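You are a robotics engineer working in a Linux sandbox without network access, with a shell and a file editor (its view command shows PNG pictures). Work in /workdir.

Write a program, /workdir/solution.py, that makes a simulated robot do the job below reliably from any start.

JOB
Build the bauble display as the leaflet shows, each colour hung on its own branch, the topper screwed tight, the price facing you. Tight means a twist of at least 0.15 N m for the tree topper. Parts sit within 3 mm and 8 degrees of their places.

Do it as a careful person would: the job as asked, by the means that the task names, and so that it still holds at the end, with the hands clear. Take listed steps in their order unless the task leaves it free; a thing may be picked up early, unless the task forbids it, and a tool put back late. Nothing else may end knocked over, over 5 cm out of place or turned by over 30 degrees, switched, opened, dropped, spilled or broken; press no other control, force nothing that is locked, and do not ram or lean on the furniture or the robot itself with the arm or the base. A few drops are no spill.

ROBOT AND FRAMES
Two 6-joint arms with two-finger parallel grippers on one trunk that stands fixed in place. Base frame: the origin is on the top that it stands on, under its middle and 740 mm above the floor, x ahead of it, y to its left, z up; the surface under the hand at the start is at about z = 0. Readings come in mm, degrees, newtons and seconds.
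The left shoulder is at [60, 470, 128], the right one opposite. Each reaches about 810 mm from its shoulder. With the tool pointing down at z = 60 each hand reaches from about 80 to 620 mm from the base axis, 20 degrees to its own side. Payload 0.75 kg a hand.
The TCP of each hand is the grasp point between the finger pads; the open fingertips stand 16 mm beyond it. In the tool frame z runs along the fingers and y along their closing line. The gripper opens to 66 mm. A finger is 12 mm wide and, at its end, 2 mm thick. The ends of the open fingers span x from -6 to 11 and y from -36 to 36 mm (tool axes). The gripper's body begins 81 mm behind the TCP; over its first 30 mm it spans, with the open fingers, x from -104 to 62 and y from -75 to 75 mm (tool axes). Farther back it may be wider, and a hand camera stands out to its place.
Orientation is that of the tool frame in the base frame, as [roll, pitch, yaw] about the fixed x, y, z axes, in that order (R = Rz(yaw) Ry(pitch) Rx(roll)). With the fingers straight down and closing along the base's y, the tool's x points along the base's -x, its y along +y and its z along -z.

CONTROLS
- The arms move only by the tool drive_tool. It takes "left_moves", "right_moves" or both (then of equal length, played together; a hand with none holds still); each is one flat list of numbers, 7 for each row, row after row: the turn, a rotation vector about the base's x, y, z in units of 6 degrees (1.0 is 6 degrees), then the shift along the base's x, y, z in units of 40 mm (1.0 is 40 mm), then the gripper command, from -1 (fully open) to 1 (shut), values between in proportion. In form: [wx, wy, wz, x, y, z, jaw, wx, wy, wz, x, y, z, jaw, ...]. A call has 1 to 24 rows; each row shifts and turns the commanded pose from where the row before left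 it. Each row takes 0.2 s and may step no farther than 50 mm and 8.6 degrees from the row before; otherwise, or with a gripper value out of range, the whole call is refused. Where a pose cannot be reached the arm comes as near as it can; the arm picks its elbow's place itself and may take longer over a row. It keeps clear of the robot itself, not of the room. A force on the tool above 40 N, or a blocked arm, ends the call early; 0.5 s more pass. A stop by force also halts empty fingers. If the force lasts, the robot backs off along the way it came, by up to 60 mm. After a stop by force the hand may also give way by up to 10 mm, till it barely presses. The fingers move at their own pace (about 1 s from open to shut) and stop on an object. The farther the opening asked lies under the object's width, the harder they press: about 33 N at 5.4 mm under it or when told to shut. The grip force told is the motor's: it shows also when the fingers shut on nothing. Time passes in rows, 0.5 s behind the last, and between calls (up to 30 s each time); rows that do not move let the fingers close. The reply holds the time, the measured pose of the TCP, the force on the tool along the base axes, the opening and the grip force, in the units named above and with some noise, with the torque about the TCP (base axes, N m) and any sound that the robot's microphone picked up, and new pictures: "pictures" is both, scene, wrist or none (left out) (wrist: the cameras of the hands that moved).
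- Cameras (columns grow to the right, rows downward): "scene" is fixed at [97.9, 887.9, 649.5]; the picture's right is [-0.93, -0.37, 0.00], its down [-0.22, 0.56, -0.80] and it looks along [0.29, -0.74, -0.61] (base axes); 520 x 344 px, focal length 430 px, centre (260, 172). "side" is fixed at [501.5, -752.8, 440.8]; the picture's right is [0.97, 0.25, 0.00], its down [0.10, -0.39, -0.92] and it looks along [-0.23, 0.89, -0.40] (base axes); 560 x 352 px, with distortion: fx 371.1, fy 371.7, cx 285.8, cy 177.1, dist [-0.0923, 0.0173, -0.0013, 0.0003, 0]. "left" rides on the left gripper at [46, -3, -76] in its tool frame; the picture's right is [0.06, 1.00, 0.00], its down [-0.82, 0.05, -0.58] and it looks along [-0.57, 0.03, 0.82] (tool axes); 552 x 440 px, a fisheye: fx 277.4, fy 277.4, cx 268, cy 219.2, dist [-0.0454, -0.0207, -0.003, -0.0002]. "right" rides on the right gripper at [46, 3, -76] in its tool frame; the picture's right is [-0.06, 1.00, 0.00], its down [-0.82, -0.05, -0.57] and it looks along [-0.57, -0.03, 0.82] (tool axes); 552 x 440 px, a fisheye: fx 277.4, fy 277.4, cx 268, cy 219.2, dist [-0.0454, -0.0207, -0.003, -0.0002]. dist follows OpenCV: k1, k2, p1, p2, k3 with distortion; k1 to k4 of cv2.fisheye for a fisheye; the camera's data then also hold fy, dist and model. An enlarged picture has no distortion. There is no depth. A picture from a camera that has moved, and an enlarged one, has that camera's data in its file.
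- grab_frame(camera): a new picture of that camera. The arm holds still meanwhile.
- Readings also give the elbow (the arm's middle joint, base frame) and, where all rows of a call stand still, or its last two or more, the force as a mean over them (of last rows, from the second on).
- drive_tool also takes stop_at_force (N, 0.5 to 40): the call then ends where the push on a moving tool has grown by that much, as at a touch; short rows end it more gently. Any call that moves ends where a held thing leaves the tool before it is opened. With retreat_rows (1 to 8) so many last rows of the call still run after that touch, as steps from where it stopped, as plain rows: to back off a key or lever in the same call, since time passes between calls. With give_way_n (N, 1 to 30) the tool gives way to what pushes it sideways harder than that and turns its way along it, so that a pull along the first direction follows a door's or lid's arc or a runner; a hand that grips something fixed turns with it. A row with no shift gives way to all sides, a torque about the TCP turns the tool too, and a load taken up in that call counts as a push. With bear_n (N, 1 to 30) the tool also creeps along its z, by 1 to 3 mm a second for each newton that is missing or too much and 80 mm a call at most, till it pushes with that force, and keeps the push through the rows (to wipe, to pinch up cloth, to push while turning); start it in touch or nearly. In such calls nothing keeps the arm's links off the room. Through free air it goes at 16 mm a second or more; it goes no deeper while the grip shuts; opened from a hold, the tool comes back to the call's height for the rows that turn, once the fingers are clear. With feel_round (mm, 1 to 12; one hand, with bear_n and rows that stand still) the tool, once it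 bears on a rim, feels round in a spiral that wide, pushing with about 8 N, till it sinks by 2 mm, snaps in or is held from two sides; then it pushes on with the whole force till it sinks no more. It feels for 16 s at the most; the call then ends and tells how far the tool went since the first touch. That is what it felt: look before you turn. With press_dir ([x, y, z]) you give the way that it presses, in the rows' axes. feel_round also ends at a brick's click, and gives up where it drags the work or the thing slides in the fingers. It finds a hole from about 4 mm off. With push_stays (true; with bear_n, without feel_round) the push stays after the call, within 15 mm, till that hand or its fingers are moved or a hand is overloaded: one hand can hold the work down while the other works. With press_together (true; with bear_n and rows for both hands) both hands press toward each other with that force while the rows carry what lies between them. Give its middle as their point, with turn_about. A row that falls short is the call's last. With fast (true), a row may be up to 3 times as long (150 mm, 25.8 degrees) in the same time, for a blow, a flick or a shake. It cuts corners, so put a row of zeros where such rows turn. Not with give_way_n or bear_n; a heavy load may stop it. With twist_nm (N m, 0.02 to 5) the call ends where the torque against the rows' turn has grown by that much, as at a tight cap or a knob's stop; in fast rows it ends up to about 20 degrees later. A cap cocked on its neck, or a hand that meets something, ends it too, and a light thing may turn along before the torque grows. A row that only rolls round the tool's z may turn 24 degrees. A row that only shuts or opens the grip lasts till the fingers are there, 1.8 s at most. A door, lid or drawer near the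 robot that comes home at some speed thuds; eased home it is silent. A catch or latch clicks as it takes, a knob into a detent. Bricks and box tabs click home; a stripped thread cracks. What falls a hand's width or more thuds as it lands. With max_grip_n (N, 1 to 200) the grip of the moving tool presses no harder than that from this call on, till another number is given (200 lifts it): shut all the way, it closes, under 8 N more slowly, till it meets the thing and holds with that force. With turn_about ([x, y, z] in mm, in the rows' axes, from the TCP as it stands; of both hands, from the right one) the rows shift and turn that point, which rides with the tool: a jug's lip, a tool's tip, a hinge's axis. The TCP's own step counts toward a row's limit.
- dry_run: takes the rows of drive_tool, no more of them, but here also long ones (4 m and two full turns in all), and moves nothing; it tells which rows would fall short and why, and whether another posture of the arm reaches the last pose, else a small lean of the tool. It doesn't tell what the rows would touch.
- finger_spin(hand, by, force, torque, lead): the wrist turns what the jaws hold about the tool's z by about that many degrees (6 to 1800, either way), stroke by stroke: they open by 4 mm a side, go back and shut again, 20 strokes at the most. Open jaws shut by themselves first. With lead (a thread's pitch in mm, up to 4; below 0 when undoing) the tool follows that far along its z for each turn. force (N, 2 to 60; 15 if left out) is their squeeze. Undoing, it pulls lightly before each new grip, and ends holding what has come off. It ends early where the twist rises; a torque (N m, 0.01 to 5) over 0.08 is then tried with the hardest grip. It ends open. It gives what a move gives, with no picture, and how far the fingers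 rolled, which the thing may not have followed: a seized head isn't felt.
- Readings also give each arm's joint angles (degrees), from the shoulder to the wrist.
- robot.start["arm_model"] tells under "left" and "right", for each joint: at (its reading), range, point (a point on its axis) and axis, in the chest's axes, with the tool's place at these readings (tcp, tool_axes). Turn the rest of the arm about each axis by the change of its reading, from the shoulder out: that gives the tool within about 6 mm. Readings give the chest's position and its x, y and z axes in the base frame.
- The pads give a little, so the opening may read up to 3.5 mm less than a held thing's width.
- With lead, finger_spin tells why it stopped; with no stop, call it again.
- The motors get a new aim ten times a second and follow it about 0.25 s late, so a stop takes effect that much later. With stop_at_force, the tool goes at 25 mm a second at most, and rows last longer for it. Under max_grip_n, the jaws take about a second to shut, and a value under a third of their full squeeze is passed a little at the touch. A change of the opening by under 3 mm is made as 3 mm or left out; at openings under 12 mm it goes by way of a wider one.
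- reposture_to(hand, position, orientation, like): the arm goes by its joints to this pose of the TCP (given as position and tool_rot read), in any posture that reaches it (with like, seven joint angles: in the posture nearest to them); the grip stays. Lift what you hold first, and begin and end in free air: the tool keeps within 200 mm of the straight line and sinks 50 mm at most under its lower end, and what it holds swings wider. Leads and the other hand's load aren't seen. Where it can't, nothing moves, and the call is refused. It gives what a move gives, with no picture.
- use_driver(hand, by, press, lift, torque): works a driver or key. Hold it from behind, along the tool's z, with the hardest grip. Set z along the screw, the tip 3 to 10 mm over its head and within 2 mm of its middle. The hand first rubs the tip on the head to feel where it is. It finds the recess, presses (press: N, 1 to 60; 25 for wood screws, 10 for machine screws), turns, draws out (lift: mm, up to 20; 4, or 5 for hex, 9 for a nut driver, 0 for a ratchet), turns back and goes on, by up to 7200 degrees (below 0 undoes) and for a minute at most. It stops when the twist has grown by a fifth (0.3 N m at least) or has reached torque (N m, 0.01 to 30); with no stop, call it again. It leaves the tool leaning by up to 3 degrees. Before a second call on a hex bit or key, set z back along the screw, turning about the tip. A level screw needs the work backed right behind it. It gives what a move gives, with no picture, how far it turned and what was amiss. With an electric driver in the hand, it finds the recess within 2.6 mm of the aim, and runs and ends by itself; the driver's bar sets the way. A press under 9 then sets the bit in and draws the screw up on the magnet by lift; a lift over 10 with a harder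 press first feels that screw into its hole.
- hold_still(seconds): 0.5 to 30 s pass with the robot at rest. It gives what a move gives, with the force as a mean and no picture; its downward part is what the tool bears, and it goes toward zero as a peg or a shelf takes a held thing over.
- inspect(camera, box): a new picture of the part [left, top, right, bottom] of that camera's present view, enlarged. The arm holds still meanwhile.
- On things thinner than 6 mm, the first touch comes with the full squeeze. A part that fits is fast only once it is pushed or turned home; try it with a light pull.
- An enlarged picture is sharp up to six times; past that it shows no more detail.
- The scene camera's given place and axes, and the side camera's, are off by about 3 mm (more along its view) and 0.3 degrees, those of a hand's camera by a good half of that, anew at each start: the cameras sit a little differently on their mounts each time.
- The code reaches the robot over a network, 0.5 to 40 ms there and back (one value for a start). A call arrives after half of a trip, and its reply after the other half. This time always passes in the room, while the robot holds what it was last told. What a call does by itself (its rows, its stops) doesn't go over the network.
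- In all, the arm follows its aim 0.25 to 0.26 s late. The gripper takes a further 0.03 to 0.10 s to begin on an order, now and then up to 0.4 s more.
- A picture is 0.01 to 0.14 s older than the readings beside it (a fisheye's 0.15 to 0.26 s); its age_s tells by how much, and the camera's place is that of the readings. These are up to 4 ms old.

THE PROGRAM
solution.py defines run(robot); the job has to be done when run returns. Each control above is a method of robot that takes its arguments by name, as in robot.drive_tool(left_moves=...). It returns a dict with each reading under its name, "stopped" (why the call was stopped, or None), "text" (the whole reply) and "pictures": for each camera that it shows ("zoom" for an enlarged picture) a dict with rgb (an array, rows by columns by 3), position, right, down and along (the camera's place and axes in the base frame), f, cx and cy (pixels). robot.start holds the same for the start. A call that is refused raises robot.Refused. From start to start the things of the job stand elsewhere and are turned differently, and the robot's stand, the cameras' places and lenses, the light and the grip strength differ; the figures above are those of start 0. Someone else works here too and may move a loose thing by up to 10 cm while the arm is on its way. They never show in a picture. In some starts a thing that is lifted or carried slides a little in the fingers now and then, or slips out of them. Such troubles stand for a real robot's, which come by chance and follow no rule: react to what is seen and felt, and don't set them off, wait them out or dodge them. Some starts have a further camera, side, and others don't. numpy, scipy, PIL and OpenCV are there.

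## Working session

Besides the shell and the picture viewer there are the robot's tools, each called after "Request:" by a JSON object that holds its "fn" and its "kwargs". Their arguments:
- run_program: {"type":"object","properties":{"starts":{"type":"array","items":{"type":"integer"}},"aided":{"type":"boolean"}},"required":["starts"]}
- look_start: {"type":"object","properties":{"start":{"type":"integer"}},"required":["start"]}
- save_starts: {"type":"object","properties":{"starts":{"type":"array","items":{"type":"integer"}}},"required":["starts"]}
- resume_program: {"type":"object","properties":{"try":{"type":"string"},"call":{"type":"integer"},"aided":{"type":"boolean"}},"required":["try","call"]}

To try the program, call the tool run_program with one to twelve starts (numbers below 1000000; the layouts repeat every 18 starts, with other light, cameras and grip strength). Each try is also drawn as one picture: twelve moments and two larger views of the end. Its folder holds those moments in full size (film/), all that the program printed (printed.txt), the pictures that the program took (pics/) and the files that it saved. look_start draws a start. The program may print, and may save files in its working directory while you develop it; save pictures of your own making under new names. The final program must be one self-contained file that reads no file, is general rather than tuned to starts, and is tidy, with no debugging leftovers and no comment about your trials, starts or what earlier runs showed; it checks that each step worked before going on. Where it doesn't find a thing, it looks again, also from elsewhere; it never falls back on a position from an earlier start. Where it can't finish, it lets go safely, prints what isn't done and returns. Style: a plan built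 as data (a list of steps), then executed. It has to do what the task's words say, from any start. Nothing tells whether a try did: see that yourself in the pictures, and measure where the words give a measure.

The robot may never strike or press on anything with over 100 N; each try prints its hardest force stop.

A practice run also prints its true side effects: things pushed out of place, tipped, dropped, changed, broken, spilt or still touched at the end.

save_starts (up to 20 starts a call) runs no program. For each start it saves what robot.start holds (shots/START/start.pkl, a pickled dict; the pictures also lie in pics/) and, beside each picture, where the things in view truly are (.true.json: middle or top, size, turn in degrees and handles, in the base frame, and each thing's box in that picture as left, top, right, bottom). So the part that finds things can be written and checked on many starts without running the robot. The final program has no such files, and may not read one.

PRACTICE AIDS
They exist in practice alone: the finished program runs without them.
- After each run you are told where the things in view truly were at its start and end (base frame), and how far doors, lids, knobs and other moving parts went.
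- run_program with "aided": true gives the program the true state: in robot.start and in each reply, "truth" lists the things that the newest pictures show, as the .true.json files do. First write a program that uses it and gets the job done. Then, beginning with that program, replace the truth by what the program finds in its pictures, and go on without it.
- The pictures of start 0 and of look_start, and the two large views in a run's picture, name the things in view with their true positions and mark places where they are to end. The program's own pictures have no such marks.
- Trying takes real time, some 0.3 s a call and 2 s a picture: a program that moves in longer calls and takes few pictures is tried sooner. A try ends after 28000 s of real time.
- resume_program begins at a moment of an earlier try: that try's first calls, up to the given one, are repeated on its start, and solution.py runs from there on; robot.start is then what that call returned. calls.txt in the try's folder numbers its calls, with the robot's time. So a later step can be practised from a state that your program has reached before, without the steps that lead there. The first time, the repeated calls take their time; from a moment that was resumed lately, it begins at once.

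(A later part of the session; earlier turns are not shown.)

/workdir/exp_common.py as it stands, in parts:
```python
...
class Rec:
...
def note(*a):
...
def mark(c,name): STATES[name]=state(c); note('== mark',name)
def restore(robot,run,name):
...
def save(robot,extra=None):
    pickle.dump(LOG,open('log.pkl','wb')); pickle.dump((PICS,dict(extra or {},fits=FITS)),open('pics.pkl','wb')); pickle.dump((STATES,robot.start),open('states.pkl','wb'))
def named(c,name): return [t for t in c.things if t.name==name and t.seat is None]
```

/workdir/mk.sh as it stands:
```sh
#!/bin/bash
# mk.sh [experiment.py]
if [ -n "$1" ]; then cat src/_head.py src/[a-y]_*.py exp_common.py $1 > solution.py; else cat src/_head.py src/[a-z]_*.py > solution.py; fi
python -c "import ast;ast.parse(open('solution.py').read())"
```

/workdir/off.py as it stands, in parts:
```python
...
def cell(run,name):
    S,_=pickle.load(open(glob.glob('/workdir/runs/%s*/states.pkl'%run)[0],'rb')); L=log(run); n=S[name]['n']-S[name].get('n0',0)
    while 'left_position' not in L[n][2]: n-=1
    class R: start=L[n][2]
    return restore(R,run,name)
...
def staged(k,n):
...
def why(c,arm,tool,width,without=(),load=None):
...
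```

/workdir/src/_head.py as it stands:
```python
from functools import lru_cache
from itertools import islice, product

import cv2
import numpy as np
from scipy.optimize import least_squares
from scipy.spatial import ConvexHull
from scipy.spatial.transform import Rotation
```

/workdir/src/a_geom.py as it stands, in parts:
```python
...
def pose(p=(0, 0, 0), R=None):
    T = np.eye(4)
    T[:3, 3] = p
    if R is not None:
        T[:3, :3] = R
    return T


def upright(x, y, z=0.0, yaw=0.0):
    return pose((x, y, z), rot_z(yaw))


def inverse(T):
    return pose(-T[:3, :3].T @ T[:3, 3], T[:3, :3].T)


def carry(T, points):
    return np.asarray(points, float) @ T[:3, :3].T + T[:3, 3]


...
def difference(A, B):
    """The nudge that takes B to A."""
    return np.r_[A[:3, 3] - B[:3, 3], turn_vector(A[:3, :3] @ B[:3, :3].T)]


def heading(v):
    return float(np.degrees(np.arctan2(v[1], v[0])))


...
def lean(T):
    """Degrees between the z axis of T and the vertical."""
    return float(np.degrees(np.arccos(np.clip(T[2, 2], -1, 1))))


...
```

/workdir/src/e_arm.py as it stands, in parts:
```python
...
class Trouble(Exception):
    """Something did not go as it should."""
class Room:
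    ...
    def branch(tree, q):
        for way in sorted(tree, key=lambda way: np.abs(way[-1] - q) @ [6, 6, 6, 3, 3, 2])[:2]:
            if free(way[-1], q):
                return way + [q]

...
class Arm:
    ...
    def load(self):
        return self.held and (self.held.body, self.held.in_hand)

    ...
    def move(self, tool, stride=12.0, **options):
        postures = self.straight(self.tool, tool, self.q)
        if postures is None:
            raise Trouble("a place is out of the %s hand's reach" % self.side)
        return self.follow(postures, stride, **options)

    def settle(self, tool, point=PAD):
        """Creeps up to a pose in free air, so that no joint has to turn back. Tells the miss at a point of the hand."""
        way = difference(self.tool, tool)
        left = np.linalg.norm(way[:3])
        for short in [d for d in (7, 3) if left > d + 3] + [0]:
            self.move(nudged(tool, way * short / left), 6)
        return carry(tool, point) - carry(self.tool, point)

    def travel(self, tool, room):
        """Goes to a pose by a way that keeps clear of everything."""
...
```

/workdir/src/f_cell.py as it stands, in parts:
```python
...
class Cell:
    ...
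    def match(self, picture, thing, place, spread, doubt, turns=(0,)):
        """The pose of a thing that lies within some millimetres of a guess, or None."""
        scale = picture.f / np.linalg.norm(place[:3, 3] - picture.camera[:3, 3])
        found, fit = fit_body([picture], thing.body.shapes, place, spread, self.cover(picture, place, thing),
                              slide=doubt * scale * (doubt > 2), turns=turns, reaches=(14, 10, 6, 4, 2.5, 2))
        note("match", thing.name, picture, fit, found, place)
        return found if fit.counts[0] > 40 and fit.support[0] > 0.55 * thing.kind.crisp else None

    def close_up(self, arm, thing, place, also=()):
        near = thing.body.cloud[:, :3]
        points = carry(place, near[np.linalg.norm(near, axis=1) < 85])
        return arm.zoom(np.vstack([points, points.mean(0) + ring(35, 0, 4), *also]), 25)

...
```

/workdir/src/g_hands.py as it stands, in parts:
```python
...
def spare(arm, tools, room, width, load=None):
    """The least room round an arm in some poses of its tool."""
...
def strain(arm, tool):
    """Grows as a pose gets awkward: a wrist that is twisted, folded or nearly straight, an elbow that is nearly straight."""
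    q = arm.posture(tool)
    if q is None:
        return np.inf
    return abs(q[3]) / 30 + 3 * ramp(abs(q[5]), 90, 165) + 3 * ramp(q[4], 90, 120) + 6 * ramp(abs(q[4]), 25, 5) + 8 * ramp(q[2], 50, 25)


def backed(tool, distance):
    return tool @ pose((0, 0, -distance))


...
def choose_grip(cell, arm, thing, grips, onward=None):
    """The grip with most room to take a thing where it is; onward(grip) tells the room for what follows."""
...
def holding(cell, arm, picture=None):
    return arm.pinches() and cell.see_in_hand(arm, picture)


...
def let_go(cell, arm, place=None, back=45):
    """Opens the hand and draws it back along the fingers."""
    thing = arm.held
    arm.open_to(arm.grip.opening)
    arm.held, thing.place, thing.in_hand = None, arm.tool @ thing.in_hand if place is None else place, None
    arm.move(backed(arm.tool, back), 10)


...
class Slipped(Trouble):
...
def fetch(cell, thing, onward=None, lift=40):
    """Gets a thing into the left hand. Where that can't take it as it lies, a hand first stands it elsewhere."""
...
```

```bash
cd /workdir && cat > src/k_bauble.py <<'EOF'


# ---------------------------------------------------------------- the baubles

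# Places of the rod in the plane of the hook (toward its opening, up): clear of it, in its mouth, in it, and bearing it.
CLEAR, MOUTH, INSIDE, BORNE = (16, 37), (2, 42.5), (0, 48), (0, 54.4)


def by_rod(hanger, rod, along=0.0):
    """A bauble's pose that has the rod at some place in the hook's plane; hanger is the pose of its place on the rod."""
    return hanger @ pose((-rod[0], along, -rod[1]))


def ways_in(branch, x, side):
    """The pose of a place on a branch, and the ways by which a bauble can get behind the rod there, each as a list of poses."""
    hanger = branch.place @ upright(x, 0, 0, 90 * side)
    outward = -side * np.sign(x)
    from_end = [by_rod(hanger, CLEAR, outward * along) for along in np.linspace(branch.kind.end + 26 - abs(x), 0, 5)]
    from_above = [by_rod(hanger, rod) for rod in ((36, -30), (36, -10), (34, 15), CLEAR)]
    return hanger, [from_end, from_above]


def choose_way(cell, thing, branch, x, in_hand):
    """The side of the branch and the way in that leave most room, with that room."""
    arm, rated = cell.left, []
    room, bare = cell.room(arm, [thing]), cell.room(arm, [thing, branch])
    for side in (1, -1):
        hanger, ways = ways_in(branch, x, side)
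        hooked = by_rod(hanger, INSIDE) @ inverse(in_hand)
        for k, way in enumerate(ways):
            tools = [place @ inverse(in_hand) for place in way]
            gap = min(spare(arm, tools, room, 2, (thing.body, in_hand)), spare(arm, [hooked, backed(hooked, 50)], bare, thing.kind.grips[0].opening))
            rated.append((min(gap, 6) - 0.5 * k - max(strain(arm, tool) for tool in tools) / 4, gap, side, k))
    return max(rated)[1:]


def sight_branch(cell, thing, branch, x, doubt):
    """Looks at the held bauble and at the beads between which it is to hang."""
    arm = cell.left
    picture = cell.close_up(arm, thing, arm.tool @ thing.in_hand, [carry(branch.place, [(x - 25, 0, 0), (x + 25, 0, 0)])])
    if not holding(cell, arm, picture):
        raise Slipped(arm)
    found = cell.match(picture, branch, branch.place, [doubt / 2, doubt / 2, 1.5, 0.3, 1, doubt / 4], doubt)
    if found is None:
        raise Trouble("the %s is not where it was" % branch.name)
    branch.place = found


def hang(cell, thing, branch, x):
    """Hangs a bauble on a branch, midway between the beads at x."""
    arm = cell.left
    fetch(cell, thing, lambda grip: choose_way(cell, thing, branch, x, inverse(grip.tool))[0])
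    gap, side, k = choose_way(cell, thing, branch, x, thing.in_hand)
    note("dry", thing.name[:2], round(gap), side, k)
    if gap < 0:
        raise Slipped(arm)
    arm.travel(ways_in(branch, x, side)[1][k][0] @ inverse(thing.in_hand), cell.room(arm))
    sight_branch(cell, thing, branch, x, 8)
    for place in ways_in(branch, x, side)[1][k][1:]:
        arm.move(place @ inverse(thing.in_hand))
    sight_branch(cell, thing, branch, x, 3)
    mark(cell, "prehook")
    hanger = ways_in(branch, x, side)[0]
    for rod in (MOUTH, INSIDE):
        miss = arm.settle(by_rod(hanger, rod) @ inverse(thing.in_hand))
        note("hook", miss @ hanger[:3, :3])
    let_go(cell, arm, by_rod(hanger, BORNE), 30)
    for _ in range(3):
        picture = cell.close_up(arm, thing, thing.place, [carry(branch.place, [(x - 25, 0, 0), (x + 25, 0, 0)])])
        found = cell.match(picture, thing, thing.place, [3, 3, 2, 4, 4, 8], 6)
        at = cell.match(picture, branch, branch.place, [1, 1, 1.5, 0.3, 1, 1], 3)
        if found is not None and at is not None:
            note("hung", difference(inverse(at @ upright(x, 0, -BORNE[1], 90 * side)) @ found, pose()))
    thing.seat = inverse(cell.base) @ thing.place
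    arm.move(backed(arm.tool, 20))
EOF
cat > e10.py <<'EOF'
BAUBLES=[('red bauble','longest branch',x) for x in (65,-65,122,-122)]+[(c+' bauble',b+' branch',s*x) for c,b,x in (('gold','long',98),('blue','short',74),('pink','shortest',50)) for s in (1,-1)]
def run(robot):
    robot=Rec(robot)
    try:
        c=restore(robot,'029_start9','tree')
        for k,(n,b,x) in enumerate(BAUBLES[:2]):
            hang(c,named(c,n)[0],[t for t in c.things if t.name==b][0],x); mark(c,'b%d'%k)
    except Exception: print(traceback.format_exc()[-500:])
    finally: save(robot)
EOF
./mk.sh e10.py; cat > t33.py <<'EOF'
from off import *
import time
for k in range(18):
    c=staged(k,10); out=[]; t0=time.time()
    for n,b,x in BAUBLES:
        br=[t for t in c.things if t.name==b][0]; t=named(c,n)[0]
        g=choose_grip(c,c.left,t,t.kind.grips,lambda grip: choose_way(c,t,br,x,inverse(grip.tool))[0])
        if g is None: out.append('NOGRIP'); g=t.kind.grips[0]
        gap,side,w=choose_way(c,t,br,x,inverse(g.tool)); h=ways_in(br,x,side)[0]
        out.append('%d:%.0f/%d/%d'%(t.kind.grips.index(g),gap,round(heading(h[:,0])),w))
        t.place=by_rod(h,BORNE); t.seat=inverse(c.base)@t.place
    print(k,round(heading(c.base[:,0])),*out,round(time.time()-t0),flush=True)
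EOF
export OMP_NUM_THREADS=1 OPENBLAS_NUM_THREADS=1; python t33.py
```

```text
0 -82 NOGRIP 0:-1/-172/0 NOGRIP 0:-1/-172/0 0:6/-172/0 0:6/-172/0 0:6/98/0 0:6/98/0 2:6/-172/0 2:6/-172/0 1:6/98/0 1:6/98/0 2
1 -95 NOGRIP 0:-1/175/0 NOGRIP 0:-1/175/0 0:6/175/0 0:6/175/0 0:6/85/0 0:6/85/0 2:6/175/0 2:6/175/0 1:6/85/0 1:6/85/0 1
2 -107 NOGRIP 0:-1/163/0 NOGRIP 0:-1/163/0 0:6/163/0 0:6/163/0 0:6/73/0 0:6/73/0 2:6/163/0 2:6/163/0 1:6/73/0 1:6/73/0 1
3 -105 NOGRIP 0:-1/165/0 NOGRIP 0:-1/165/0 0:6/165/0 0:6/165/0 0:6/75/0 0:6/75/0 2:6/165/0 2:6/165/0 1:6/75/0 1:6/75/0 1
4 -90 NOGRIP 0:-1/-180/0 NOGRIP 0:-1/-180/0 0:6/-180/0 0:6/-180/0 0:6/90/0 0:6/90/0 2:6/-180/0 2:6/-180/0 1:6/90/0 1:6/90/0 1
5 -85 NOGRIP 0:-1/-175/0 NOGRIP 0:-1/-175/0 0:6/-175/0 0:6/-175/0 0:6/95/0 0:6/95/0 2:6/-175/0 2:6/-175/0 1:6/95/0 1:6/95/0 2
6 -81 NOGRIP 0:-1/-171/0 NOGRIP 0:-1/-171/0 0:6/-171/0 0:6/-171/0 0:6/99/0 0:6/99/0 2:6/-171/0 2:6/-171/0 1:6/99/0 1:6/99/0 2
7 -83 NOGRIP 0:-1/-173/0 NOGRIP 0:-1/-173/0 0:6/-173/0 0:6/-173/0 0:6/97/0 0:6/97/0 2:6/-173/0 2:6/-173/0 1:6/97/0 1:6/97/0 2
8 -78 NOGRIP 0:-1/-168/0 NOGRIP 0:-1/-168/0 0:6/-168/0 0:6/-168/0 0:6/102/0 0:6/102/0 2:6/-168/0 2:6/-168/0 1:6/102/0 1:6/102/0 2
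9 -94 NOGRIP 0:-1/176/0 NOGRIP 0:-1/176/0 0:6/176/0 0:6/176/0 0:6/86/0 0:6/86/0 2:6/176/0 2:6/176/0 1:6/86/0 1:6/86/0 2
10 -84 NOGRIP 0:-1/-174/0 NOGRIP 0:-1/-174/0 0:6/-174/0 0:6/-174/0 0:6/96/0 0:6/96/0 2:6/-174/0 2:6/-174/0 1:6/96/0 1:6/96/0 1
11 -104 NOGRIP 0:-1/166/0 NOGRIP 0:-1/166/0 0:6/166/0 0:6/166/0 0:6/76/0 0:6/76/0 2:6/166/0 2:6/166/0 1:6/76/0 1:6/76/0 1
12 -90 NOGRIP 0:-1/-180/0 NOGRIP 0:-1/-180/0 0:6/-180/0 0:6/-180/0 0:6/90/0 0:6/90/0 2:6/-180/0 2:6/-180/0 1:6/90/0 1:6/90/0 1
13 -72 NOGRIP 0:-18/-162/1 NOGRIP 0:-1/-162/0 3:3/-162/1 0:6/-162/0 0:6/108/0 0:6/108/0 2:6/-162/0 2:6/-162/0 1:6/108/0 1:6/108/0 2
14 -90 NOGRIP 0:-1/-180/0 NOGRIP 0:-1/-180/0 0:6/-180/0 0:6/-180/0 0:6/90/0 0:6/90/0 2:6/-180/0 2:6/-180/0 1:6/90/0 1:6/90/0 1
15 -90 NOGRIP 0:-1/-180/0 NOGRIP 0:-1/-180/0 0:6/-180/0 0:6/-180/0 0:6/90/0 0:6/90/0 2:6/-180/0 2:6/-180/0 1:6/90/0 1:6/90/0 1
16 -128 NOGRIP 0:-1/142/0 NOGRIP 0:-1/142/0 0:6/142/0 0:6/142/0 NOGRIP 0:-inf/52/1 0:6/52/0 2:6/142/0 2:6/142/0 NOGRIP 0:-inf/52/1 1:6/52/0 1
17 -93 NOGRIP 0:-1/177/0 NOGRIP 0:-1/177/0 0:6/177/0 0:6/177/0 0:6/87/0 0:6/87/0 2:6/177/0 2:6/177/0 1:6/87/0 1:6/87/0 1
```

```bash
cd /workdir && cat > t34.py <<'EOF'
from off import *
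import json
for k in range(18):
    T=json.load(open(f'shots/{k}/pics/000_scene.true.json')); T=T if isinstance(T,list) else list(T.values())[0]
    b=[t for t in T if 'base' in str(t.get('name'))]
    c=staged(k,10); print(k,c.base[:2,3],round(heading(c.base[:,0])),[(t.get('middle'),t.get('turn',t.get('turned'))) for t in b])
for k in (0,13):
  c=staged(k,10)
  for n,b,x in BAUBLES[:2]:
    br=[t for t in c.things if t.name==b][0]; t=named(c,n)[0]
    for g in t.kind.grips:
      for side in (1,-1):
        h,ways=ways_in(br,x,side)
        if h[0,0]>0: continue
        print(k,x,round(180-lean(g.tool)),[why(c,c.left,p@g.tool,2,[t],(t.body,inverse(g.tool)))[0] for p in ways[0][2:]],why(c,c.left,by_rod(h,INSIDE)@g.tool,14,[t,br]),why(c,c.left,backed(by_rod(h,INSIDE)@g.tool,50),14,[t,br]))
EOF
python t34.py 2>&1 | sed 's/np.float64//g'
```

```text
Traceback (most recent call last):
  File "/workdir/t34.py", line 5, in <module>
    b=[t for t in T if 'base' in str(t.get('name'))]
                  ^
TypeError: 'float' object is not iterable
```

```bash
cd /workdir && ls && wc -l src/* && cat mk.sh && cat src/_head.py src/a_geom.py src/b_kin.py
```

```text
cal_006_start0.pkl
cal_006_start13.pkl
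cal_006_start5.pkl
dev.py
dry.py
e1.py
e10.py
e2.py
e3.py
e4.py
e5.py
e6.py
e7.py
e8.py
e9.py
ed.py
exp_common.py
g.py
kin.py
lay.py
layouts.pkl
lib0.py
mk.sh
mock.py
mos.py
notes.txt
off.py
ov.py
p.py
pics
runs
sheet.py
shots
solution.py
src
start0
t1.py
t10.py
t11.py
t12.py
t13.py
t14.py
t15.py
t16.py
t17.py
t18.py
t19.py
t2.py
t20.py
t21.py
t22.py
t23.py
t24.py
t25.py
t26.py
t27.py
t28.py
t3.py
t30.py
t31.py
t32.py
t33.py
t34.py
t4.py
t5.py
t6.py
t7.py
t8.py
t9.py
v
zs.py
    9 src/_head.py
  248 src/a_geom.py
  102 src/b_kin.py
  292 src/c_vision.py
  186 src/d_models.py
  238 src/e_arm.py
  220 src/f_cell.py
  158 src/g_hands.py
   83 src/h_post.py
   75 src/i_tag.py
   84 src/j_topper.py
   75 src/k_bauble.py
 1770 total
#!/bin/bash
# mk.sh [experiment.py]
if [ -n "$1" ]; then cat src/_head.py src/[a-y]_*.py exp_common.py $1 > solution.py; else cat src/_head.py src/[a-z]_*.py > solution.py; fi
python -c "import ast;ast.parse(open('solution.py').read())"
from functools import lru_cache
from itertools import islice, product

import cv2
import numpy as np
from scipy.optimize import least_squares
from scipy.spatial import ConvexHull
from scipy.spatial.transform import Rotation

# ---------------------------------------------------------------- poses

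def turn(vector):
    """Rotation matrix of a rotation vector in degrees."""
    return cv2.Rodrigues(np.radians(np.asarray(vector, float)))[0]


def turn_vector(R):
    return np.degrees(Rotation.from_matrix(R).as_rotvec())


def rot_x(a):
    return turn([a, 0, 0])


def rot_y(a):
    return turn([0, a, 0])


def rot_z(a):
    return turn([0, 0, a])


def pose(p=(0, 0, 0), R=None):
    T = np.eye(4)
    T[:3, 3] = p
    if R is not None:
        T[:3, :3] = R
    return T


def upright(x, y, z=0.0, yaw=0.0):
    return pose((x, y, z), rot_z(yaw))


def inverse(T):
    return pose(-T[:3, :3].T @ T[:3, 3], T[:3, :3].T)


def carry(T, points):
    return np.asarray(points, float) @ T[:3, :3].T + T[:3, 3]


def shifted(T, d):
    return pose(T[:3, 3] + d, T[:3, :3])


def nudged(T, d):
    """T shifted by d[:3] and turned by d[3:] about its own origin, in the outer axes."""
    return pose(T[:3, 3] + d[:3], turn(d[3:]) @ T[:3, :3])


def difference(A, B):
    """The nudge that takes B to A."""
    return np.r_[A[:3, 3] - B[:3, 3], turn_vector(A[:3, :3] @ B[:3, :3].T)]


def heading(v):
    return float(np.degrees(np.arctan2(v[1], v[0])))


def wrap(a, period=360.0):
    return (a + period / 2) % period - period / 2


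def unit(v):
    v = np.asarray(v, float)
    return v / (np.linalg.norm(v, axis=-1, keepdims=True) + 1e-12)


def lean(T):
    """Degrees between the z axis of T and the vertical."""
    return float(np.degrees(np.arccos(np.clip(T[2, 2], -1, 1))))


def pointing(azimuth, tilt):
    """Tool axes with the fingers tilted from straight down toward an azimuth, closing level."""
    return rot_z(azimuth) @ rot_y(180 - tilt)


# ---------------------------------------------------------------- shapes
# Every shape gives its outline as seen from an eye, what it hides, distances to it, and a cloud.

def along_edges(a, b, spacing):
    """Points spread over the segments a-b, and the segment that each belongs to."""
    counts = np.maximum(1, np.round(np.linalg.norm(b - a, axis=1) / spacing)).astype(int)
    index = np.repeat(np.arange(len(a)), counts)
    step = np.arange(len(index)) - np.repeat(np.cumsum(counts) - counts, counts)
    return a[index] + ((step + 0.5) / counts[index])[:, None] * (b - a)[index], index


class Solid:
    """The convex hull of some points."""

    def __init__(self, points, material=None, creases=True):
        self.material, self.creases = material, creases
        self.corners = np.asarray(points, float)
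        hull = ConvexHull(self.corners)
        self.planes = np.unique(np.round(hull.equations, 6), axis=0)
        edges = []
        for i, (face, neighbours) in enumerate(zip(hull.simplices, hull.neighbors)):
            for k, j in enumerate(neighbours):
                if j > i and hull.equations[i, :3] @ hull.equations[j, :3] < 0.99999:
                    edges.append((face[k - 1], face[k - 2], i, j))
        a, b, i, j = np.array(edges).T
        self.a, self.b = self.corners[a], self.corners[b]
        self.n1, self.n2 = hull.equations[i, :3], hull.equations[j, :3]

    def outline(self, eye, spacing):
        sight = unit(eye - self.a)
        f1, f2 = (sight * self.n1).sum(1), (sight * self.n2).sum(1)
        rim = (f1 > 0) != (f2 > 0)
        sharp = (self.n1 * self.n2).sum(1) < 0.6
        keep = rim | (sharp & (np.minimum(f1, f2) > 0.15) & self.creases)
        points, i = along_edges(self.a[keep], self.b[keep], spacing)
        return points, unit(self.b - self.a)[keep][i], unit(self.n1 + self.n2)[keep][i], rim[keep][i]

    def hides(self, eye, points, margin):
        start = self.planes[:, :3] @ eye + self.planes[:, 3] - margin
        slope = (points - eye) @ self.planes[:, :3].T
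        t = -start / np.where(np.abs(slope) < 1e-9, 1e-9, slope)
        enter = np.where(slope < 0, t, 0).max(1)
        leave = np.where(slope >= 0, t, 1).min(1)
        return enter < np.minimum(leave, 1)

    def distance(self, points):
        return (points @ self.planes[:, :3].T + self.planes[:, 3]).max(1)

    def cloud(self, spacing):
        points = np.vstack([self.corners, along_edges(self.a, self.b, spacing)[0]])
        points = points[np.unique(np.round(points / (0.7 * spacing)), axis=0, return_index=True)[1]]
        return np.c_[points, np.zeros(len(points))]


class Rod:
    """A capsule from a to b; with a = b, a ball."""

    def __init__(self, a, b, radius, material=None):
        self.a, self.b = np.asarray(a, float), np.asarray(b, float)
        self.radius, self.material = radius, material
        self.length = np.linalg.norm(self.b - self.a)

    def outline(self, eye, spacing):
        if self.length > 0:
            axis = unit(self.b - self.a)
            centres = along_edges(self.a[None], self.b[None], spacing)[0]
            toward = eye - self.a - axis * ((eye - self.a) @ axis)
            side = unit(np.cross(axis, toward))
            across = np.repeat([side, -side], len(centres), axis=0)
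            centres = np.vstack([centres, centres])
            tangents = np.tile(axis, (len(centres), 1))
        else:
            toward = eye - self.a
            u = unit(np.cross(toward, [0.3, 0.5, 0.8]))
            v = unit(np.cross(toward, u))
            t = np.linspace(0, 2 * np.pi, max(8, int(2 * np.pi * self.radius / spacing)), endpoint=False)[:, None]
            across, tangents, centres = np.cos(t) * u + np.sin(t) * v, np.cos(t) * v - np.sin(t) * u, self.a
        s = min(self.radius / (np.linalg.norm(toward) + 1e-9), 0.99)
        out = across * np.sqrt(1 - s * s) + unit(toward) * s
        return centres + self.radius * out, tangents, out, np.ones(len(out), bool)

    def hides(self, eye, points, margin):
        ray, axis, gap = points - eye, self.b - self.a, eye - self.a
        rr, ra, aa = (ray * ray).sum(1), ray @ axis, axis @ axis
        s = np.clip((rr * (gap @ axis) - ra * (ray @ gap)) / (rr * aa - ra * ra + 1e-9), 0, 1)
        t = np.clip((s * ra - ray @ gap) / rr, 0, 1)
        return self.distance(eye + t[:, None] * ray) < margin

    def distance(self, points):
        axis = self.b - self.a
        s = np.clip((points - self.a) @ axis / (axis @ axis + 1e-9), 0, 1)
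        return np.linalg.norm(points - self.a - s[:, None] * axis, axis=1) - self.radius

    def cloud(self, spacing):
        spine = np.linspace(self.a, self.b, 1 + int(np.ceil(self.length / max(spacing, self.radius / 2))))
        return np.c_[spine, np.full(len(spine), self.radius)]


class Face:
    """The rim of a flat patch or an opening. Its material is what shows inside."""

    def __init__(self, corners, normal, material="dark"):
        self.a = np.asarray(corners, float)
        self.b = np.roll(self.a, -1, axis=0)
        self.normal, self.material = np.asarray(normal, float), material

    def outline(self, eye, spacing):
        keep = unit(eye - self.a) @ self.normal > 0.15
        points, i = along_edges(self.a[keep], self.b[keep], spacing)
        tangents = unit(self.b - self.a)[keep][i]
        out = np.cross(tangents, self.normal)
        out *= np.sign(((points - self.a.mean(0)) * out).sum(1))[:, None]
        return points, tangents, out, np.ones(len(out), bool)

    def hides(self, eye, points, margin):
        return np.zeros(len(points), bool)

    def distance(self, points):
        return np.full(len(points), np.inf)

    def cloud(self, spacing):
        return np.zeros((0, 4))


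class Body:
    """Shapes that move as one. Its cloud is a set of balls (x, y, z, radius) spread over them."""

    def __init__(self, shapes, spacing=5.0):
        self.shapes = shapes
        self.cloud = np.vstack([shape.cloud(spacing) for shape in shapes])
        self.low = (self.cloud[:, :3] - self.cloud[:, 3:]).min(0)
        self.high = (self.cloud[:, :3] + self.cloud[:, 3:]).max(0)

    def cloud_at(self, place):
        return np.c_[carry(place, self.cloud[:, :3]), self.cloud[:, 3]]

    def gap(self, place, cloud, most=40.0):
        """The distance from this body at a place to a cloud, told up to a limit."""
        points, radii = (cloud[:, :3] - place[:3, 3]) @ place[:3, :3], cloud[:, 3]
        near = np.maximum(self.low - points, points - self.high).max(1) - radii < most
        if not near.any():
            return most
        return min(most, *((shape.distance(points[near]) - radii[near]).min() for shape in self.shapes))


def ring(radius, z, sides=32):
    t = 2 * np.pi * (np.arange(sides) + 0.5) / sides
    return np.c_[radius * np.cos(t), radius * np.sin(t), np.full(sides, z)]


def rectangle(half_x, half_y, z, corner=0.0, centre=(0, 0)):
    t = np.radians([0, 30, 60, 90] if corner else [45])
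    arcs = [(sx * (half_x - corner + corner * np.cos(a)), sy * (half_y - corner + corner * np.sin(a)))
            for sx, sy in ((1, 1), (-1, 1), (-1, -1), (1, -1)) for a in t[::sx * sy]]
    return np.c_[np.array(arcs) + centre, np.full(len(arcs), z)]


def block(low, high, material=None):
    return Solid(list(product(*zip(low, high))), material)


def lathe(profile, material=None, sides=32):
    return Solid(np.vstack([ring(r, z, sides) for r, z in profile]), material, creases=False)


def ball(centre, radius, material=None):
    return Rod(centre, centre, radius, material)

# ---------------------------------------------------------------- the arms' geometry

SHOULDER = {"left": np.array([60.0, 470.0, 128.0]), "right": np.array([60.0, -470.0, 128.0])}
UPPER_ARM, FOREARM, HAND = np.array([59.55, 0.0, 300.0]), 300.0, 199.8
JOINT_LOW = np.array([-170, -98, 22, -168, -100, -168.0])
JOINT_HIGH = np.array([170, 66, 156, 168, 121, 168.0])
TOOL_AXES = rot_y(90)


def chain(side, q):
    """The tool's pose, and a point and an axis for each joint."""
    waist = rot_z(q[0])
    elbow = SHOULDER[side] + waist @ rot_y(q[1]) @ UPPER_ARM
    fore = waist @ rot_y(q[1] + q[2] - 90)
    wrist = elbow + FOREARM * fore[:, 0]
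    hand = fore @ rot_x(q[3]) @ rot_y(q[4])
    tool = pose(wrist + HAND * hand[:, 0], hand @ rot_x(q[5]) @ TOOL_AXES)
    points = np.array([SHOULDER[side], SHOULDER[side], elbow, wrist, wrist, wrist])
    axes = np.array([waist[:, 2], waist[:, 1], waist[:, 1], fore[:, 0], hand[:, 1], hand[:, 0]])
    return tool, points, axes


def forward(side, q):
    return chain(side, q)[0]


def jacobian(side, q, point=None):
    """Shift (mm) and turn (degrees) of the tool at a point, for a degree of each joint."""
    tool, points, axes = chain(side, q)
    point = tool[:3, 3] if point is None else point
    return np.vstack([np.radians(np.cross(axes, point - points)).T, axes.T])


def joints_for(side, T, near=None):
    """Joint angles that give a tool pose, or None beyond the arm's length."""
    w = T[:3, 3] - HAND * T[:3, 2] - SHOULDER[side]
    upper = np.linalg.norm(UPPER_ARM)
    c = (w @ w - upper ** 2 - FOREARM ** 2) / (2 * upper * FOREARM)
    if abs(c) > 1:
        return None
    bend, crank = np.arccos(c), np.arctan2(UPPER_ARM[0], UPPER_ARM[2])
    rise = np.arctan2(w[2], np.hypot(w[0], w[1])) + np.arctan2(FOREARM * np.sin(bend), upper + FOREARM * c)
    arm = [heading(w), 90 - np.degrees(crank + rise), np.degrees(bend + crank)]
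    M = (rot_z(arm[0]) @ rot_y(arm[1] + arm[2] - 90)).T @ T[:3, :3] @ TOOL_AXES.T
    wrist = np.degrees([np.arctan2(M[1, 0], -M[2, 0]), np.arccos(np.clip(M[0, 0], -1, 1)), np.arctan2(M[0, 1], M[0, 2])])
    if near is not None:
        ways = [near[3:] + wrap(x - near[3:]) for x in (wrist, wrist * [1, -1, 1] + [180, 0, 180])]
        wrist = min(ways, key=lambda x: np.abs(x - near[3:]).sum())
    return np.r_[arm, wrist]


def within_limits(q):
    return q is not None and bool(np.all(q > JOINT_LOW) and np.all(q < JOINT_HIGH))


def read_joints(side, reply):
    """The joint angles, refined by the finer readings of the tool and the elbow."""
    sign = -1 if side == "left" else 1
    q = np.array(reply[side + "_joint angles"])[[0, 1, 3, 4, 5, 6]] * [sign, 1, 1, sign, 1, sign]
    read = pose(reply[side + "_position"], Rotation.from_euler("xyz", reply[side + "_tool_rot"], degrees=True).as_matrix())
    tool, points, _ = chain(side, q)
    elbow = jacobian(side, q, points[2])[:3] * [1, 1, 0, 0, 0, 0]
    A = np.vstack([jacobian(side, q), 0.3 * elbow, np.eye(6)])
    b = np.r_[difference(read, tool), 0.3 * (reply[side + "_elbow"] - points[2]), np.zeros(6)]
    return q + np.linalg.lstsq(A, b, rcond=None)[0]


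class Trail:
    """How an arm's joints trail their commands: they sag under its weight and lag by their friction.

    A Kalman filter for each joint learns an offset of the command and a factor on the friction.
    """
    FRICTION = np.array([0.15, 0.5, 0.5, 0.14, 0.24, 0.19])
    FRICTION_PER_SAG = np.array([0, 0.5, 0.3, 0.3, 0.3, 0])
    SOFTNESS = np.array([[0, 0, 0], [1.1, 0.68, 0.4], [0, 0.33, 0.2], [0, 0, 0.4], [0, 0, 0.5], [0, 0, 0]]) / 300

    def __init__(self, side):
        self.side, self.push = side, np.zeros(6)
        self.state, self.doubt = np.tile([0.0, 1.0], (6, 1)), np.tile(np.diag([0.09, 0.09]), (6, 1, 1))

    def terms(self, q):
        tool, points, axes = chain(self.side, q)
        links = np.array([points[2] - points[1], points[3] - points[2], tool[:3, 3] - points[3]])
        sag = (self.SOFTNESS * (axes @ np.cross(links, [0, 0, -1]).T)).sum(1)
        return sag, np.c_[np.ones(6), (self.FRICTION + self.FRICTION_PER_SAG * np.abs(sag)) * self.push]

    def aim(self, q):
        """The pose to command so that the joints, pushed as they are now, come to rest at q."""
        sag, terms = self.terms(q)
        return forward(self.side, q - sag + (terms * self.state).sum(1))

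    def age(self, offset, friction=0.0):
        self.doubt = self.doubt + np.diag([offset, friction])

    def learn(self, q, aim, moved):
        sag, terms = self.terms(q)
        miss = joints_for(self.side, aim, q) - q + sag - (terms * self.state).sum(1)
        for j in np.flatnonzero(moved):
            shared = self.doubt[j] @ terms[j]
            gain = shared / (terms[j] @ shared + 0.03)
            self.state[j] += gain * np.clip(miss[j], -1, 1)
            self.doubt[j] -= np.outer(gain, shared)
```

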